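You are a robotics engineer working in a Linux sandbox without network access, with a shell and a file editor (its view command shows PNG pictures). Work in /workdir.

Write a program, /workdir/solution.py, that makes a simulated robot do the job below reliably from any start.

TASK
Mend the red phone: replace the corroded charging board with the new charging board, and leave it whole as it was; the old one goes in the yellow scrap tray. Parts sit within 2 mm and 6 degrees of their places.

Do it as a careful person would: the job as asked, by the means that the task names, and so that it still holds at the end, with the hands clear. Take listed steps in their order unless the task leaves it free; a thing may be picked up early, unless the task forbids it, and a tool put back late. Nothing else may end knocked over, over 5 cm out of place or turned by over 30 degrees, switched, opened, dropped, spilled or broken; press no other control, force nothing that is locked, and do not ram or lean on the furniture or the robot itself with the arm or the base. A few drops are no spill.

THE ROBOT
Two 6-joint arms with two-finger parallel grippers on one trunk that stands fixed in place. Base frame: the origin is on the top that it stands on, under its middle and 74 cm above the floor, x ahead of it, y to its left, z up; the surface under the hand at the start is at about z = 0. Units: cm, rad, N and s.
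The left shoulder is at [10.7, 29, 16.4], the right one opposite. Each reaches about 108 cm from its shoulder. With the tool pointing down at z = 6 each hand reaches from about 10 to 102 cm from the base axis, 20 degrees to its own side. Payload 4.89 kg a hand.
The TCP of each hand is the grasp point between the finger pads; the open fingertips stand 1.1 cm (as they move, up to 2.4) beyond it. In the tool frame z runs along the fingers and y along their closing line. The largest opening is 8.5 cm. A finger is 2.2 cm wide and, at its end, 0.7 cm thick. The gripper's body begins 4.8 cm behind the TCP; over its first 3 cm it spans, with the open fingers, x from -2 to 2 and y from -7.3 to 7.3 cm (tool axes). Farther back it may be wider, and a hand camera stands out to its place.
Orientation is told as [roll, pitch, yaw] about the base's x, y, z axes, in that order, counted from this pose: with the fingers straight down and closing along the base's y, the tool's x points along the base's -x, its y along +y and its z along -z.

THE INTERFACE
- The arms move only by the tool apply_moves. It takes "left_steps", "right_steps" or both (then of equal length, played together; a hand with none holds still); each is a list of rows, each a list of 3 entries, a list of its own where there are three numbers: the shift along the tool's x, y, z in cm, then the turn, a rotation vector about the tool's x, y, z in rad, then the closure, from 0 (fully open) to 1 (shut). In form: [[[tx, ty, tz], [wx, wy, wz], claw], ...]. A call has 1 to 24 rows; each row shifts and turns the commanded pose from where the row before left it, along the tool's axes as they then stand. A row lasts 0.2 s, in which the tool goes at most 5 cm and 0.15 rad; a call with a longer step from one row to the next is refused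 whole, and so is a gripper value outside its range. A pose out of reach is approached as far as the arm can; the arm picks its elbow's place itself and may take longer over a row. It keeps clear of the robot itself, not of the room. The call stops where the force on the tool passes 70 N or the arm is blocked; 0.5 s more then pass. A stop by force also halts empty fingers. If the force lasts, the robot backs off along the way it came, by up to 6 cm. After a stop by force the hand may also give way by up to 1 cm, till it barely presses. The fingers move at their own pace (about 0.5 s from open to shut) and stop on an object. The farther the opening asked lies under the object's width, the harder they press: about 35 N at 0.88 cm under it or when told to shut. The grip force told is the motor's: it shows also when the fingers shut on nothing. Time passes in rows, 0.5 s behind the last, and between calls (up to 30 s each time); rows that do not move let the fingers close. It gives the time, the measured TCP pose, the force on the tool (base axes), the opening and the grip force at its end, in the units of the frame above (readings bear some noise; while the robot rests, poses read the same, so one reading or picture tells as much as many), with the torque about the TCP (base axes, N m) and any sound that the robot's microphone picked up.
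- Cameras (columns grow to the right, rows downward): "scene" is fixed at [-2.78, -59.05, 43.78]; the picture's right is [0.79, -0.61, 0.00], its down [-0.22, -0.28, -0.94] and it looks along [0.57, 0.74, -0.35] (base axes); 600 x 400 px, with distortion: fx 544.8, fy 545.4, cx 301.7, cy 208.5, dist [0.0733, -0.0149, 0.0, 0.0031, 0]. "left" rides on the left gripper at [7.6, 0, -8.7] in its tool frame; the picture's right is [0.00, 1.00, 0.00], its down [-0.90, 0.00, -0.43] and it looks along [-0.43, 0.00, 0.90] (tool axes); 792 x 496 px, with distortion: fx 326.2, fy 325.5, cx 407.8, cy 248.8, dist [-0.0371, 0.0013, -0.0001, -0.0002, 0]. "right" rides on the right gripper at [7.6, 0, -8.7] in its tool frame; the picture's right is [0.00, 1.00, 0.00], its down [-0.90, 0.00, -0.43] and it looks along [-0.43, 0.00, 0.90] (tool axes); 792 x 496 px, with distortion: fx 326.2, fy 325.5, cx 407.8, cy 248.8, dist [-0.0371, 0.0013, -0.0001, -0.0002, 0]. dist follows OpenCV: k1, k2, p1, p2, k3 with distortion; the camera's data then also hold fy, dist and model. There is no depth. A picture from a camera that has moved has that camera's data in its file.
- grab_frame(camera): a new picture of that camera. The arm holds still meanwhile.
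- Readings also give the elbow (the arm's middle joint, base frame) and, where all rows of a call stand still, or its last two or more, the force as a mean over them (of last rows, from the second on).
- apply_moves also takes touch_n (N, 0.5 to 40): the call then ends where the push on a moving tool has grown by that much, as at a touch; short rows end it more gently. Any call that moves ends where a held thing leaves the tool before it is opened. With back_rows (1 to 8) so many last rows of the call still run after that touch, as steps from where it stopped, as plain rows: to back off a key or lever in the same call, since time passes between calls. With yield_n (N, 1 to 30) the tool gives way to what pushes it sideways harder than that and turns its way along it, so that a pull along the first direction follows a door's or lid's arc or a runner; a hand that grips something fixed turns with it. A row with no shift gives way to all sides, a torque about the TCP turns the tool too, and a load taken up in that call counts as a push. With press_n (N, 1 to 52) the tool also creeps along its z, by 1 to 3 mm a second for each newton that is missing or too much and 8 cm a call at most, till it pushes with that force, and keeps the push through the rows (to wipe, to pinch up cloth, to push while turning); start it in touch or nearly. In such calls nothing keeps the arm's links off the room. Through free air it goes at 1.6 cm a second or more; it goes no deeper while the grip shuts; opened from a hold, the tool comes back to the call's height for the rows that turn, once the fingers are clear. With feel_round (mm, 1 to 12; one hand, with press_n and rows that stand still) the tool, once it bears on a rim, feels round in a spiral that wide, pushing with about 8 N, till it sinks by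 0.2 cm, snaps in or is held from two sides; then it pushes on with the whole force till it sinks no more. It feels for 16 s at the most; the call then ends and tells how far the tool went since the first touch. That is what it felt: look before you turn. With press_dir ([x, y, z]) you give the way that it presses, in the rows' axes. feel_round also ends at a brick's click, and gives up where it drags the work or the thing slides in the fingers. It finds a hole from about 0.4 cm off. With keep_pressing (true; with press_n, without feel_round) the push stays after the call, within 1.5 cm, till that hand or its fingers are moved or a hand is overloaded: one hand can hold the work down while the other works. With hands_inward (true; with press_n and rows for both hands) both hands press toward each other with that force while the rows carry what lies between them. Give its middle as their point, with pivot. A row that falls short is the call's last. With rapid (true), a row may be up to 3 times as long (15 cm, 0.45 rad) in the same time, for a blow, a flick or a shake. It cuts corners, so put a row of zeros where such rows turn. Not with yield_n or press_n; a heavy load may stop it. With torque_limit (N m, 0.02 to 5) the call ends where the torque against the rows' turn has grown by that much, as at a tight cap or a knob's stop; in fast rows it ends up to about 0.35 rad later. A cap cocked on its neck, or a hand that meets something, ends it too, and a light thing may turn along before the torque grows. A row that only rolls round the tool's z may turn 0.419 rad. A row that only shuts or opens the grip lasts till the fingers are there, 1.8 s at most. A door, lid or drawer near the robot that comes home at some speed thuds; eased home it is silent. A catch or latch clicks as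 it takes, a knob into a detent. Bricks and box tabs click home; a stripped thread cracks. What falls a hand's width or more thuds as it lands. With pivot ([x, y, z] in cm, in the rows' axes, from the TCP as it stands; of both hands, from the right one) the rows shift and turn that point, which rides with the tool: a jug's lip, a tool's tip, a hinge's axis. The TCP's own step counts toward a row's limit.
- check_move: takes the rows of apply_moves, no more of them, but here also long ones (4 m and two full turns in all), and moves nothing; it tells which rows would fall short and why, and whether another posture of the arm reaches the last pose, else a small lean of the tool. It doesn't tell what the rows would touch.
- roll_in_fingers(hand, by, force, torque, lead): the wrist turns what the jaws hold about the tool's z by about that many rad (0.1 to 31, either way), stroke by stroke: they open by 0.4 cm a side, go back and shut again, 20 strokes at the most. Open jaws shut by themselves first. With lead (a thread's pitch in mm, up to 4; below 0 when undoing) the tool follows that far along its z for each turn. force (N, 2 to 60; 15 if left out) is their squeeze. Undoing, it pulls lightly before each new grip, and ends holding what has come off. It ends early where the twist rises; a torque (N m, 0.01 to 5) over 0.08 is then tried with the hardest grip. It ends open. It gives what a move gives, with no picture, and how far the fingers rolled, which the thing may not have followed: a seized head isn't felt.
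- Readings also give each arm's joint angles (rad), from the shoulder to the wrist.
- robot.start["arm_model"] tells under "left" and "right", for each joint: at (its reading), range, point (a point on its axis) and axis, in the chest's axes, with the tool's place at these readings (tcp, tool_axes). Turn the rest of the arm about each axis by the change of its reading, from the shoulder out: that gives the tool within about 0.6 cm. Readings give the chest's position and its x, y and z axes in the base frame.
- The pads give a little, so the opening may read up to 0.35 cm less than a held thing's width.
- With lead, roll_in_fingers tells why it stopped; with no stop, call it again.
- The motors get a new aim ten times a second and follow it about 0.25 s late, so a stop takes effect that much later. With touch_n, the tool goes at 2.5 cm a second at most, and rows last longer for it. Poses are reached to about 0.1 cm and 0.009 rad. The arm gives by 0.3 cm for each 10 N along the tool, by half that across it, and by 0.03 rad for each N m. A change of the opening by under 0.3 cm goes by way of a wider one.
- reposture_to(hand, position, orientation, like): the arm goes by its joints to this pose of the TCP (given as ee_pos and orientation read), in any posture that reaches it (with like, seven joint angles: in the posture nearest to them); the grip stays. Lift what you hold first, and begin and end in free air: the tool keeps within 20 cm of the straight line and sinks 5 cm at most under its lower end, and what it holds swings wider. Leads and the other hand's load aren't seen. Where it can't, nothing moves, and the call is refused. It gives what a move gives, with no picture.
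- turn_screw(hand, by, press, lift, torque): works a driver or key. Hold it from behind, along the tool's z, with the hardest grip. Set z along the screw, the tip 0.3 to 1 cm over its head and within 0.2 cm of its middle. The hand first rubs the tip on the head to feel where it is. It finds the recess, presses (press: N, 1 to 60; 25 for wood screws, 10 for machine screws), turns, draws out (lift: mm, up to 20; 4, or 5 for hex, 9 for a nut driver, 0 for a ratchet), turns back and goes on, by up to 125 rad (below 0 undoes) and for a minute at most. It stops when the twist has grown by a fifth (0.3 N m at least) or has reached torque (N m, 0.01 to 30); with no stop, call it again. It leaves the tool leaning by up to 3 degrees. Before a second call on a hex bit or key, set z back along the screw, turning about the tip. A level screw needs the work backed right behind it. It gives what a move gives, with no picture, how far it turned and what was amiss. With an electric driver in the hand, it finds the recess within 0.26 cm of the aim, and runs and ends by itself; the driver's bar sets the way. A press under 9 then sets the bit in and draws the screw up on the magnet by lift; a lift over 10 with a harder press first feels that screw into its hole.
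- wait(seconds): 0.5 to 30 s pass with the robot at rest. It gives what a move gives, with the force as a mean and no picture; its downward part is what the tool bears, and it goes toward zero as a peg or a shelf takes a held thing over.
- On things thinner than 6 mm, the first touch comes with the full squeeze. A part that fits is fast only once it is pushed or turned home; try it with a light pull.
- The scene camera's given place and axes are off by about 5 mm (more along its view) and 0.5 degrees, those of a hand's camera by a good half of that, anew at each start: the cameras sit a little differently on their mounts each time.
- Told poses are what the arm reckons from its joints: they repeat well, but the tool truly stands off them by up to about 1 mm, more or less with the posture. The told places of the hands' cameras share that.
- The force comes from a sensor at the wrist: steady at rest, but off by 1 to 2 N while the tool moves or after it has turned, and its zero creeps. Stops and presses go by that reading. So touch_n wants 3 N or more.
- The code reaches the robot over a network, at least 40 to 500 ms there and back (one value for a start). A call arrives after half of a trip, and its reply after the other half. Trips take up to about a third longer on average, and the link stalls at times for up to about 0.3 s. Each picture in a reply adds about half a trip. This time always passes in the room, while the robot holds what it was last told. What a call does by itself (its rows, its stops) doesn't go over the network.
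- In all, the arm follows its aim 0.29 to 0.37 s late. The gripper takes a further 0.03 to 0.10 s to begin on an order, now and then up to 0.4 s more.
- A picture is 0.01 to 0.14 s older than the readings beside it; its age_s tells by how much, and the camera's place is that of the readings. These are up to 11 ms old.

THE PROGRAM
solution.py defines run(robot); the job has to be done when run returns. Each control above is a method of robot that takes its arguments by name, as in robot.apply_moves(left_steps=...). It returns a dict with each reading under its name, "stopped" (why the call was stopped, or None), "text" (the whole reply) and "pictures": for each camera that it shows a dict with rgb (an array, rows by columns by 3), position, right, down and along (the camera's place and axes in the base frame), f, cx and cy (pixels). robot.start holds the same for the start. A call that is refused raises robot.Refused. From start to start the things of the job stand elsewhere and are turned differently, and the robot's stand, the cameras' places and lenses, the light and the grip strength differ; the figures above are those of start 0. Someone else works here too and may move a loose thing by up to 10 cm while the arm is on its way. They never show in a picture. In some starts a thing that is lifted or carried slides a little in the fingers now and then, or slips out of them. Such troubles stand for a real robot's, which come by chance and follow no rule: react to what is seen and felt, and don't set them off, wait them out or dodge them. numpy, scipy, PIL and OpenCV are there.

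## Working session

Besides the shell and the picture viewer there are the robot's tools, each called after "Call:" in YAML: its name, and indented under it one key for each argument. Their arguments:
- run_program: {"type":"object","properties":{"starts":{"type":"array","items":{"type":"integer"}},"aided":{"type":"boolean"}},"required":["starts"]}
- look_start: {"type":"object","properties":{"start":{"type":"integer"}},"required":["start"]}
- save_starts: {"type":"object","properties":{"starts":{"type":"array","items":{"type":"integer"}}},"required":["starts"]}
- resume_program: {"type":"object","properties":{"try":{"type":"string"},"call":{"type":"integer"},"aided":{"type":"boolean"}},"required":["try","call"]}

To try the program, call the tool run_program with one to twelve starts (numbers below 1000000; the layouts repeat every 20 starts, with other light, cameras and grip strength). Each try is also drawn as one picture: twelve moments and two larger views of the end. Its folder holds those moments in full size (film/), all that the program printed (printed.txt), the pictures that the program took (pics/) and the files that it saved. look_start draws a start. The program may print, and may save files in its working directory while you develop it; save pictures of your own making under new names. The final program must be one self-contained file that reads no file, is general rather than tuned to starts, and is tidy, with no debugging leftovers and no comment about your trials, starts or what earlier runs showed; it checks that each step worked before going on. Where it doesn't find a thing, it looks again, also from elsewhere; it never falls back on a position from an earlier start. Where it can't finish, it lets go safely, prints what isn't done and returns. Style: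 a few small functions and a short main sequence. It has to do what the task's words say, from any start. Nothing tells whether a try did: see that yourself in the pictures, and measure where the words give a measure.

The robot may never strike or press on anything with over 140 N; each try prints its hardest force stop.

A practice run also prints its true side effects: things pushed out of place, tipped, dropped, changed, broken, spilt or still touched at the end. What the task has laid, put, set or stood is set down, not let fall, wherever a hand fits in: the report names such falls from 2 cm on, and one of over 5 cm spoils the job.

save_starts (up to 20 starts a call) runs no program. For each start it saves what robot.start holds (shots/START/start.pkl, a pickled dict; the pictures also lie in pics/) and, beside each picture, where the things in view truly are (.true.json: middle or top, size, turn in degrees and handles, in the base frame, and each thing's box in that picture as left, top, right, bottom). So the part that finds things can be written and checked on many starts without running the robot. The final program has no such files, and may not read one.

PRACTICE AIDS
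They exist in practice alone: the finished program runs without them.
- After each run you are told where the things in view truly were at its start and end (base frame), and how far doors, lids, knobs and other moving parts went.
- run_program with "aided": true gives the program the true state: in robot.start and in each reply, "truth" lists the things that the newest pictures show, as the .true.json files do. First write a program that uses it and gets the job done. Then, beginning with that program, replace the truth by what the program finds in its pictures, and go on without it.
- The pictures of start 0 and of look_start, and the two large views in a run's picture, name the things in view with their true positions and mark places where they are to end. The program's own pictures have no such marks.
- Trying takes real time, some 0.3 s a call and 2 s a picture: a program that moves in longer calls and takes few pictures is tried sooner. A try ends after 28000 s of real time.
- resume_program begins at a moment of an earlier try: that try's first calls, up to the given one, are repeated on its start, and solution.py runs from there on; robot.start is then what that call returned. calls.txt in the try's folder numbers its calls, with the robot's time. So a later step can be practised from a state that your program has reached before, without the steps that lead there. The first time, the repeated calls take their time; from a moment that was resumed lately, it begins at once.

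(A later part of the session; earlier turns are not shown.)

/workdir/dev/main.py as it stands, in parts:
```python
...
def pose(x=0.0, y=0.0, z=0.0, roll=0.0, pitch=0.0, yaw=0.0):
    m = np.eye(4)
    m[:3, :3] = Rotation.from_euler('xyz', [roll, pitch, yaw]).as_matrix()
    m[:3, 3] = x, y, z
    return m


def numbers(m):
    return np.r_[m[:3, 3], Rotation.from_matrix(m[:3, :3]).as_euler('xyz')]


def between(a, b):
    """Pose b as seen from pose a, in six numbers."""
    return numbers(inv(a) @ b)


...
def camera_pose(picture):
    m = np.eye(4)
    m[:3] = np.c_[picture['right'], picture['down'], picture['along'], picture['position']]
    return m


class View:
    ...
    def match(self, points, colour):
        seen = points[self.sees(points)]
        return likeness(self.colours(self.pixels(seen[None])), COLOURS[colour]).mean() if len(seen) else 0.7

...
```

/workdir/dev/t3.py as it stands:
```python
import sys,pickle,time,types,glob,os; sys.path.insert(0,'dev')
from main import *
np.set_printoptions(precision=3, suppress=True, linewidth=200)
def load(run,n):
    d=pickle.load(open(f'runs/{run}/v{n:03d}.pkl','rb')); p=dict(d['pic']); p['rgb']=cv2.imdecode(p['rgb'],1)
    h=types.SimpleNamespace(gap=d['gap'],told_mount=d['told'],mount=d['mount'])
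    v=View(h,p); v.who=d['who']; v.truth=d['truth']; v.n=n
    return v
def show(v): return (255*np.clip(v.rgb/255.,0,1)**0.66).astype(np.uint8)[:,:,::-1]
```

```bash
cd /workdir && python3 - <<'E'
import sys,re; sys.path.insert(0,'dev')
from t3 import *
for run in ('011_start1','011_start2'):
    last=None; out=[]
    for l in open(f'runs/{run}/printed.txt'):
        m=re.match(r'\s+#(\d+) .*?(\[.*?\]) (\[.*?\]) F',l)
        if m: last=pose(*eval(m[2]),*eval(m[3]))@pose(yaw=-np.pi/2)
        m=re.match(r' FIT v(\d+)',l)
        if m:
            v=load(run,int(m[1])); out.append(np.r_[between(last,v.at),numbers(last)[5]])
    print(run, numbers(v.hand.told_mount), v.picture['position'], v.picture['right'], v.picture.keys())
    print(np.array(out)[:24]); print(np.mean(out,0),np.std(out,0))
E
python3 - <<'E'
import sys,pickle,glob; sys.path.insert(0,'/workdir/dev')
from main import *
np.set_printoptions(precision=3, suppress=True, linewidth=200)
for f in sorted(glob.glob('/workdir/shots/*/start.pkl'))[:8]:
    r=pickle.load(open(f,'rb')); hp=pose(*r['right_ee_pos'],*r['right_orientation'])@pose(yaw=-np.pi/2)
    print(f,numbers(inv(hp)@camera_pose(r['pictures']['right'])))
E
```

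```text
011_start1 [-0.05  -7.66   8.66   2.697  0.001  3.141] [33.73  1.33 17.6 ] [-1.    -0.002 -0.008] dict_keys(['position', 'right', 'down', 'along', 'f', 'cx', 'cy', 'fy', 'dist', 'model', 'age_s', 'rgb'])
[[-0.032  0.015  0.034 -0.001  0.001 -0.    -1.571]
 [-0.044  0.039  0.01  -0.001 -0.001  0.    -1.571]
 [ 0.047  0.069  0.029 -0.001  0.002 -0.002 -0.003]
 [ 0.01   0.097  0.028 -0.002  0.001 -0.002 -0.003]
 [ 0.03   0.091 -0.026 -0.002  0.002  0.001  0.003]
 [ 0.051  0.102 -0.016 -0.002  0.001 -0.     0.005]
 [ 0.021  0.067 -0.046 -0.002  0.    -0.001 -0.005]
 [ 0.043  0.091 -0.006 -0.002  0.001  0.    -0.007]
 [ 0.036  0.079 -0.041 -0.001  0.001 -0.001 -0.005]
 [ 0.     0.098  0.011 -0.001  0.003 -0.002 -0.005]
 [ 0.018  0.082  0.005 -0.001  0.002 -0.    -0.007]
 [ 0.012  0.096 -0.01  -0.002  0.002 -0.    -0.007]
 [ 0.042  0.087 -0.009 -0.004  0.004 -0.001  0.002]
 [ 0.036  0.083 -0.006  0.     0.002  0.     0.001]
 [ 0.035  0.066 -0.003 -0.001  0.001 -0.    -0.007]
 [ 0.045  0.119 -0.012 -0.002  0.001 -0.    -0.016]
 [ 0.075  0.1    0.016 -0.002  0.003 -0.001  0.092]
 [ 0.047  0.067  0.02  -0.002  0.003 -0.001  0.092]
 [ 0.064  0.08   0.021 -0.004  0.001 -0.001  0.092]
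 [ 0.034  0.085  0.003 -0.     0.    -0.001  0.091]
 [ 0.049  0.103 -0.03  -0.002  0.002 -0.001  0.   ]
 [ 0.039  0.108  0.009 -0.002  0.002 -0.     0.   ]
 [ 0.027  0.089  0.01  -0.001  0.002  0.    -0.009]
 [ 0.023  0.08  -0.025 -0.004  0.002 -0.    -0.014]]
[ 0.033  0.089 -0.002 -0.002  0.002 -0.    -0.029] [0.018 0.018 0.017 0.001 0.001 0.001 0.219]
011_start2 [-0.04  -7.61   8.67   2.694  0.001 -3.141] [38.89 11.39 17.6 ] [-1.    -0.004 -0.004] dict_keys(['position', 'right', 'down', 'along', 'f', 'cx', 'cy', 'fy', 'dist', 'model', 'age_s', 'rgb'])
[[ 0.004  0.019  0.01  -0.     0.001 -0.    -1.571]
 [ 0.004  0.009 -0.     0.002 -0.    -0.    -1.571]
 [ 0.122  0.006 -0.032 -0.004 -0.001  0.    -0.002]
 [ 0.096 -0.012 -0.019 -0.003 -0.002 -0.001  0.008]
 [ 0.088 -0.042 -0.07  -0.005 -0.001 -0.001  0.   ]
 [ 0.082 -0.008 -0.025 -0.003  0.    -0.002  0.007]
 [ 0.091 -0.033 -0.034 -0.005 -0.001 -0.001  0.   ]
 [ 0.064 -0.011 -0.023 -0.005 -0.    -0.     0.008]
 [ 0.091  0.011 -0.054 -0.004 -0.001 -0.001  0.   ]
 [ 0.068 -0.025 -0.046 -0.003 -0.    -0.     0.005]
 [ 0.078 -0.029 -0.039 -0.004 -0.002  0.     0.005]
 [ 0.122 -0.045 -0.006 -0.003 -0.002 -0.     0.005]
 [ 0.057 -0.043 -0.016 -0.008  0.    -0.002  0.007]
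 [ 0.093 -0.02  -0.044  0.002  0.003  0.001 -0.002]
 [ 0.111 -0.042  0.    -0.    -0.001 -0.003  0.007]
 [ 0.082 -0.013 -0.022 -0.004 -0.002 -0.001  0.005]
 [ 0.011  0.041  0.033 -0.001  0.002  0.001 -1.566]
 [-0.017  0.039  0.017 -0.001 -0.     0.    -1.566]
 [ 0.003  0.03  -0.01   0.002  0.    -0.001 -1.564]
 [ 0.099  0.    -0.027 -0.003 -0.001 -0.001  0.   ]
 [ 0.094 -0.02  -0.025 -0.003  0.    -0.     0.   ]
 [ 0.09  -0.003 -0.011 -0.003 -0.001  0.001  0.008]
 [ 0.09  -0.033 -0.026 -0.004 -0.002 -0.001  0.012]
 [ 0.115 -0.003 -0.045 -0.004 -0.002 -0.001  0.003]]
[ 0.081 -0.01  -0.026 -0.003 -0.001 -0.    -0.114] [0.032 0.024 0.022 0.002 0.001 0.001 0.413]
/workdir/shots/0/start.pkl [ 0.09  -7.61   8.69   2.697  0.     3.141]
/workdir/shots/1/start.pkl [-0.05  -7.66   8.66   2.697  0.001  3.141]
/workdir/shots/10/start.pkl [-0.06  -7.683  8.695  2.697 -0.    -3.141]
/workdir/shots/11/start.pkl [-0.07  -7.573  8.695  2.697  0.    -3.141]
/workdir/shots/12/start.pkl [-0.04  -7.66   8.68   2.698 -0.    -3.14 ]
/workdir/shots/13/start.pkl [-0.047 -7.6    8.66   2.696  0.001 -3.141]
/workdir/shots/14/start.pkl [-0.09  -7.61   8.65   2.697  0.    -3.141]
/workdir/shots/15/start.pkl [-0.07  -7.62   8.68   2.696  0.001 -3.14 ]
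```

```bash
cd /workdir && python3 - <<'E'
import sys,pickle,glob; sys.path.insert(0,'/workdir/dev')
from main import *
np.set_printoptions(precision=3, suppress=True, linewidth=200)
for f in sorted(glob.glob('runs/00[3-9]*/*.pkl')):
    d=pickle.load(open(f,'rb'))
    if not isinstance(d,dict) or 'last' not in d: continue
    r=d['last']; hp=pose(*r['right_ee_pos'],*r['right_orientation'])@pose(yaw=-np.pi/2)
    if 'dist' not in d['pic']: continue
    m=inv(hp)@camera_pose(d['pic'])
    print(f[5:],numbers(hp),between(pose(0,-7.6,8.7,2.697,0,np.pi),m)[3:],m[:3,3], d['pic'].get('age_s'))
print(d.keys(), r.keys())
E
cat dev/lib.py | head -80
```

```text
003_start0/leaf0.pkl [58.5    0.06  26.06   0.545 -0.004 -1.57 ] [-0.002  0.002 -0.001] [ 0.11  -7.627  8.599] 0.034
003_start0/leaf1.pkl [52.52   0.01  15.95   0.553  0.004 -1.568] [-0.     0.    -0.001] [ 0.077 -7.597  8.673] 0.052
003_start0/leaf2.pkl [58.51  12.02  26.08   0.548 -0.002 -1.572] [-0.002  0.003 -0.   ] [ 0.107 -7.626  8.638] 0.025
003_start0/leaf3.pkl [52.51  11.98  16.     0.552  0.002 -1.57 ] [ 0.001 -0.    -0.001] [ 0.063 -7.581  8.686] 0.046
003_start0/leaf4.pkl [58.56  23.97  26.07   0.548 -0.002 -1.573] [-0.002  0.003 -0.   ] [ 0.118 -7.606  8.672] 0.052
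003_start0/leaf5.pkl [52.5   24.03  16.03   0.552  0.002 -1.57 ] [ 0.    -0.    -0.001] [ 0.073 -7.608  8.643] 0.04
003_start0/new0.pkl [27.92  -9.56   8.     0.002  0.    -1.569] [-0.    -0.001 -0.001] [ 0.025 -7.603  8.685] 0.033
003_start0/new1.pkl [32.99  -9.48   6.04  -0.007 -0.003 -1.569] [-0.002 -0.001 -0.001] [ 0.071 -7.651  8.636] 0.033
003_start0/top0.pkl [40.01  13.59  22.11  -0.441  0.003 -1.574] [ 0.001  0.    -0.001] [ 0.08  -7.586  8.694] 0.043
003_start0/top1.pkl [31.89  13.36  13.95  -0.448 -0.004 -1.569] [ 0.001  0.    -0.001] [ 0.105 -7.56   8.759] 0.031
003_start0/top2.pkl [30.11  13.57  12.07   0.     0.004 -1.569] [-0.001 -0.001 -0.001] [ 0.08 -7.62  8.67] 0.029
004_start0/gripped.pkl [38.83  13.87   6.79   0.002  0.    -0.004] [ 0.001 -0.    -0.001] [ 0.039 -7.693  8.675] 0.039
004_start0/in0.pkl [38.9   18.59  10.18  -0.    -0.003 -0.002] [ 0.001  0.    -0.002] [-0.01 -7.7   8.66] 0.031
004_start0/in1.pkl [43.9   13.57   9.99  -0.001 -0.002 -1.564] [-0.001  0.002 -0.001] [ 0.074 -7.609  8.652] 0.029
004_start0/in2.pkl [38.85   8.33  10.15  -0.002  0.007  3.141] [-0.001  0.001 -0.001] [-0.029 -7.547  8.665] 0.027
004_start0/lifted.pkl [38.72  13.91  13.99  -0.004  0.004  0.003] [-0.001 -0.    -0.002] [ 0.051 -7.705  8.66 ] 0.028
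004_start0/pre.pkl [38.76  13.93   9.04   0.002  0.     0.005] [-0.    -0.001 -0.   ] [ 0.06  -7.693  8.695] 0.037
005_start0/a0.pkl [43.41  13.47  10.04  -0.002 -0.002 -1.571] [-0.002  0.001 -0.001] [ 0.087 -7.627  8.655] 0.024
005_start0/a1.pkl [38.71  15.11  10.04   0.    -0.002  0.005] [-0.001 -0.001  0.   ] [ 0.047 -7.73   8.65 ] 0.056
005_start0/b0.pkl [43.4   13.4   10.     0.    -0.003 -1.571] [-0.002  0.001 -0.002] [ 0.076 -7.64   8.66 ] 0.027
005_start0/b1.pkl [38.79  15.19  10.18   0.003 -0.001  0.   ] [-0.    -0.001 -0.001] [ 0.037 -7.704  8.663] 0.025
005_start0/c0.pkl [43.36  13.47  10.06   0.     0.002 -1.573] [0. 0. 0.] [ 0.118 -7.58   8.7  ] 0.038
005_start0/c1.pkl [38.77  15.11  10.16  -0.003 -0.005 -0.001] [0.001 0.    0.   ] [ 0.04  -7.676  8.687] 0.046
005_start0/coil_grip.pkl [38.81  13.88   5.05   0.002  0.002  0.002] [-0. -0. -0.] [ 0.046 -7.743  8.646] 0.028
005_start0/coil_left.pkl [27.82  28.22   8.75  -0.004 -0.003  0.   ] [-0.001 -0.    -0.002] [ 0.014 -7.695  8.629] 0.04
005_start0/coil_pre.pkl [38.81  13.89   5.02   0.002  0.002  0.002] [-0. -0.  0.] [ 0.056 -7.743  8.656] 0.051
005_start0/coil_set.pkl [27.77  28.22   3.72   0.004  0.003  0.002] [ 0.001 -0.001  0.   ] [ 0.017 -7.695  8.691] 0.042
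005_start0/coil_up.pkl [38.74  13.95   9.1    0.002  0.002  0.002] [-0.    -0.001  0.   ] [ 0.046 -7.753  8.686] 0.024
005_start0/cover_grip.pkl [38.8    8.81   5.58   0.002 -0.001  0.002] [-0.    -0.001 -0.001] [ 0.002 -7.703  8.655] 0.051
005_start0/cover_left.pkl [27.81  -0.03   8.87   0.     0.     0.004] [-0.001 -0.     0.   ] [ 0.028 -7.72   8.62 ] 0.042
005_start0/cover_pre.pkl [38.79   8.82   5.59   0.002 -0.002  0.003] [-0. -0. -0.] [ 0.013 -7.713  8.655] 0.031
005_start0/cover_set.pkl [27.84   0.     3.87   0.002  0.    -0.004] [ 0. -0.  0.] [ 0.029 -7.703  8.685] 0.051
005_start0/cover_up.pkl [38.76   8.8    9.6   -0.005  0.003  0.002] [-0.     0.001 -0.001] [ 0.037 -7.744  8.652] 0.034
005_start0/spk_grip.pkl [38.81 19.51  5.36  0.    0.    0.  ] [-0.    -0.001 -0.   ] [ 0.018 -7.73   8.62 ] 0.052
005_start0/spk_left.pkl [27.89 20.97  7.88  0.    0.    0.  ] [-0.001 -0.001 -0.   ] [ 0.018 -7.69   8.71 ] 0.05
005_start0/spk_pre.pkl [38.8  19.51  5.25  0.    0.    0.  ] [-0.    -0.001 -0.   ] [ 0.008 -7.72   8.67 ] 0.052
005_start0/spk_set.pkl [27.81 21.02  2.88  0.    0.    0.  ] [-0.    -0.001 -0.   ] [ 0.038 -7.71   8.67 ] 0.032
005_start0/spk_up.pkl [38.77 19.47  9.37  0.    0.    0.  ] [-0.    -0.001 -0.   ] [ 0.038 -7.71   8.67 ] 0.045
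006_start0/d0.pkl [43.4   13.5   10.13  -0.     0.002 -1.567] [-0.001  0.001 -0.002] [ 0.052 -7.59   8.66 ] 0.035
006_start0/d1.pkl [38.77  15.23  10.11  -0.003 -0.002 -0.002] [-0.     0.    -0.001] [ 0.051 -7.756  8.677] 0.044
006_start0/e0.pkl [43.34  13.51  10.12   0.    -0.002 -1.568] [-0.001  0.003 -0.001] [ 0.125 -7.6    8.67 ] 0.026
006_start0/e1.pkl [38.92  15.12  10.14   0.002  0.001 -0.004] [-0. -0. -0.] [ 0.071 -7.722  8.706] 0.025
006_start0/flex_grip.pkl [38.79  13.79   5.75   0.     0.    -0.004] [-0.    -0.    -0.001] [ 0.049 -7.72   8.69 ] 0.033
006_start0/flex_left.pkl [25.29  13.79   8.2    0.     0.    -0.006] [ 0.     0.001 -0.002] [ 0.085 -7.72   8.66 ] 0.028
006_start0/flex_pre.pkl [38.82  13.79   5.77   0.002 -0.001 -0.004] [ 0.001 -0.    -0.001] [ 0.048 -7.713  8.695] 0.04
006_start0/flex_set.pkl [25.32  13.78   3.17   0.     0.     0.005] [-0.    -0.001 -0.   ] [ 0.01 -7.69  8.68] 0.054
006_start0/flex_up.pkl [38.79  13.75   9.72   0.     0.    -0.004] [-0.  0. -0.] [ 0.039 -7.72   8.68 ] 0.039
006_start0/old_grip.pkl [38.82  19.6    5.37   0.002  0.002  0.002] [ 0.001 -0.001 -0.001] [ 0.006 -7.703  8.665] 0.057
006_start0/old_left.pkl [42.16  -5.79   8.39   0.     0.005  0.001] [ 0.001  0.    -0.001] [ 0.067 -7.71   8.67 ] 0.053
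006_start0/old_pre.pkl [38.75  19.56   4.98   0.     0.004  0.002] [-0.    -0.001 -0.   ] [ 0.018 -7.7    8.69 ] 0.047
006_start0/old_set.pkl [42.18  -5.82   3.37  -0.002 -0.002  0.001] [-0.    -0.001 -0.002] [ 0.028 -7.707  8.675] 0.025
006_start0/old_up.pkl [38.76  19.55   9.05   0.     0.004  0.002] [-0.    -0.001 -0.001] [ 0.018 -7.72   8.66 ] 0.046
006_start0/s0.pkl [36.84  13.53  12.63   0.546 -0.001 -1.569] [-0.001 -0.004 -0.001] [ 0.027 -7.614  8.652] 0.031
006_start0/s1.pkl [34.25  13.49   9.28   0.756 -0.001 -1.572] [-0.002  0.001 -0.001] [ 0.107 -7.584  8.662] 0.031
006_start0/t0.pkl [36.84  13.44  12.58   0.55  -0.    -1.567] [-0.001  0.001 -0.001] [ 0.086 -7.582  8.66 ] 0.028
006_start0/t1.pkl [34.3   13.53   9.29   0.747  0.    -1.571] [-0.002  0.    -0.   ] [ 0.07  -7.628  8.644] 0.038
006_start0/u0.pkl [36.79  13.48  12.59   0.555  0.004 -1.57 ] [-0.001  0.001 -0.001] [ 0.109 -7.619  8.643] 0.033
006_start0/u1.pkl [34.27  13.45   9.3    0.747 -0.004 -1.567] [-0.001  0.    -0.001] [ 0.063 -7.578  8.639] 0.053
007_start0/f_grip.pkl [38.81  13.87   5.74   0.     0.002 -0.004] [-0.001 -0.    -0.002] [ 0.062 -7.72   8.66 ] 0.027
007_start0/f_up.pkl [38.82  13.86   6.45   0.     0.002 -0.004] [-0.    -0.    -0.002] [ 0.062 -7.72   8.68 ] 0.054
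007_start0/p_grip.pkl [38.82  18.57   5.74  -0.006 -0.003 -0.002] [-0.002 -0.    -0.   ] [ 0.02  -7.712  8.664] 0.028
007_start0/p_up.pkl [38.88  18.64   6.93  -0.006 -0.005 -0.004] [-0.001  0.    -0.002] [ 0.062 -7.712  8.654] 0.029
007_start0/p_up2.pkl [38.79  18.5    8.98   0.002  0.003  0.007] [0.001 0.    0.001] [ 0.039 -7.653  8.675] 0.03
008_start0/fleft.pkl [25.3   18.68   9.02   0.     0.    -0.004] [ 0.     0.001 -0.001] [ 0.049 -7.71   8.67 ] 0.033
008_start0/fopen.pkl [25.32  18.71   3.99   0.     0.     0.005] [ 0.     0.001 -0.001] [ 0.06 -7.7   8.68] 0.046
008_start0/fset.pkl [25.32  18.71   4.     0.     0.    -0.004] [ 0.     0.001 -0.001] [ 0.049 -7.7    8.65 ] 0.037
008_start0/o_grip.pkl [38.81  19.61   4.84  -0.002  0.002  0.003] [-0.001 -0.001 -0.002] [ 0.008 -7.697  8.645] 0.032
008_start0/o_pre.pkl [38.78  19.61   4.7    0.005 -0.003  0.003] [-0.    -0.    -0.002] [ 0.031 -7.727  8.659] 0.035
008_start0/o_up.pkl [38.8   19.59   9.03   0.005 -0.003  0.003] [-0.    -0.    -0.002] [ 0.011 -7.737  8.689] 0.033
008_start0/oabove.pkl [38.84  19.64   7.96  -0.002  0.004 -0.004] [-0.001 -0.002 -0.002] [ 0.035 -7.707  8.665] 0.053
009_start0/c_grip.pkl [27.83  -0.02   3.85   0.     0.005  0.005] [-0.001  0.    -0.   ] [ 0.047 -7.721  8.66 ] 0.034
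009_start0/c_over.pkl [38.8    8.85   6.55  -0.002  0.009 -0.002] [-0.001 -0.002 -0.001] [ 0.026 -7.707  8.655] 0.055
009_start0/e0.pkl [43.33  13.48  10.05  -0.004 -0.005 -1.568] [-0.001  0.002 -0.002] [ 0.09  -7.615  8.629] 0.045
009_start0/e1.pkl [38.84  15.14  10.05   0.005  0.     0.003] [-0.     0.    -0.003] [ 0.035 -7.667  8.658] 0.033
009_start0/f_grip.pkl [25.31  18.69   3.98   0.002  0.     0.   ] [-0.     0.001 -0.   ] [ 0.028 -7.713  8.655] 0.024
009_start0/f_over.pkl [38.81  18.59   6.51  -0.002  0.003  0.   ] [0.    0.    0.001] [ 0.052 -7.707  8.655] 0.045
009_start0/h_grip.pkl [40.86  35.57   5.24   0.003 -0.004 -0.004] [-0.001  0.    -0.001] [ 0.034 -7.704  8.663] 0.051
009_start0/h_over.pkl [38.86  14.01   8.62   0.001  0.002  0.003] [-0.001 -0.    -0.001] [ 0.028 -7.731  8.708] 0.037
009_start0/n_above.pkl [27.7   -9.43   8.08   0.002 -0.003 -0.004] [ 0.003 -0.    -0.001] [ 0.095 -7.682  8.715] 0.025
009_start0/n_grip.pkl [27.8   -9.51   4.42   0.     0.014  0.   ] [ 0.     0.    -0.001] [ 0.037 -7.7    8.651] 0.054
009_start0/n_over.pkl [38.8   19.56   6.1   -0.    -0.007  0.   ] [-0.    -0.002 -0.001] [ 0.029 -7.71   8.69 ] 0.037
009_start0/n_pre.pkl [27.9   -9.49   4.15   0.003  0.    -0.002] [-0.     0.004  0.001] [ 0.074 -7.714  8.653] 0.024
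009_start0/s_grip.pkl [27.82  21.03   2.91  -0.004  0.003 -0.002] [-0.    -0.    -0.001] [ 0.028 -7.735  8.669] 0.024
009_start0/s_over.pkl [38.8   19.56   6.32   0.005 -0.002 -0.002] [-0.001  0.001 -0.001] [ 0.061 -7.717  8.659] 0.047
dict_keys(['pic', 'read', 'last']) dict_keys(['stopped', 'text', 't', 'left_ee_pos', 'left_orientation', 'left_wrist_force', 'left_ft_torque', 'left_finger_gap', 'left_gripper_force', 'left_joint angles', 'left_elbow', 'right_ee_pos', 'right_orientation', 'right_wrist_force', 'right_ft_torque', 'right_finger_gap', 'right_gripper_force', 'right_joint angles', 'right_elbow', "right joints allow a turn about the tool's z of", 'chest position', 'chest axes', 'stops so far', 'truth'])
import numpy as np, cv2, pickle, json
from scipy.spatial.transform import Rotation as Rot
R0 = np.diag([-1.0, 1.0, -1.0])
def rot(roll=0, pitch=0, yaw=0):
    return Rot.from_euler('xyz', [roll, pitch, yaw]).as_matrix() @ R0
class Arm:
    def __init__(s, robot, side):
        s.robot, s.side, s.claw = robot, side, 0.0
        s.last = robot.start
    def pose(s):
        return np.array(s.last[s.side+'_ee_pos']), rot(*s.last[s.side+'_orientation'])
    def gap(s): return s.last[s.side+'_finger_gap']
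    def force(s): return np.array(s.last[s.side+'_wrist_force'])
    def rows(s, rows, **kw):
        s.last = s.robot.apply_moves(**{s.side+'_steps': rows}, **kw)
        return s.last
    def go(s, p, R=None, claw=None, step=3.0, turn=0.12, **kw):
        p0, Ra = s.pose()
        if R is None: R = Ra
        if claw is not None: s.claw = claw
        p = np.array(p, float)
        w = Rot.from_matrix(Ra.T @ R).as_rotvec()
        n = int(max(1, np.ceil(np.linalg.norm(p-p0)/step), np.ceil(np.linalg.norm(w)/turn)))
        rows = []
        for i in range(n):
            Ri = Ra @ Rot.from_rotvec(w*i/n).as_matrix()
            rows.append([(Ri.T @ (p-p0)/n).tolist(), (w/n).tolist(), s.claw])
        for i in range(0, n, 24):
            r = s.rows(rows[i:i+24], **kw)
            if r['stopped']: break
        return r
    def grip(s, claw):
        s.claw = claw
        return s.rows([[[0,0,0],[0,0,0],claw]])
    def shot(s, name):
        r = s.robot.grab_frame(camera=s.side)
        pic = r['pictures'][s.side]
        pickle.dump({'pic':pic,'read':{k:v for k,v in r.items() if k!='pictures'},'last':{k:v for k,v in s.last.items() if k!='pictures'}}, open(name+'.pkl','wb'))
        return pic
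    def say(s, tag):
        l=s.last; d=s.side
        print(tag, 't',l['t'], l[d+'_ee_pos'], l[d+'_orientation'], 'F',l[d+'_wrist_force'], 'T',l[d+'_ft_torque'], 'gap',l[d+'_finger_gap'], 'gf',l[d+'_gripper_force'], 'stop:',l['stopped'], {k:v for k,v in l.items() if 'sound' in k or 'heard' in k})
CAM = np.array([7.6,0,-8.7])
def truth(r):
    return {t['name']:t for t in r.get('truth',[])}
def tip(gap): return 1.1+np.sqrt(5.749**2-(3.7-(8.5-gap)/2)**2)-4.4
def claw_for(gap): return float(np.clip(1-gap/8.5,0,1))
def fine(a,p,R,n=3,tol=0.025):
    for i in range(n):
        q,Rq=a.pose()
        if np.linalg.norm(q-p)<tol and np.linalg.norm(Rot.from_matrix(Rq.T@R).as_rotvec())<0.003: break
        a.go(p,R,step=1); a.say('  fine')
def views(a, c, tag, z=3.3):
    k=0
    for yaw in (0,np.pi/2):
        R=rot(0,0,yaw)
        cam=np.array([c[0],c[1],z+15.5]) - np.array([np.cos(yaw),np.sin(yaw),0])*(3 if k==0 else 6)
        a.go(cam-R@CAM,R); a.shot(f'{tag}{k}'); k+=1
```

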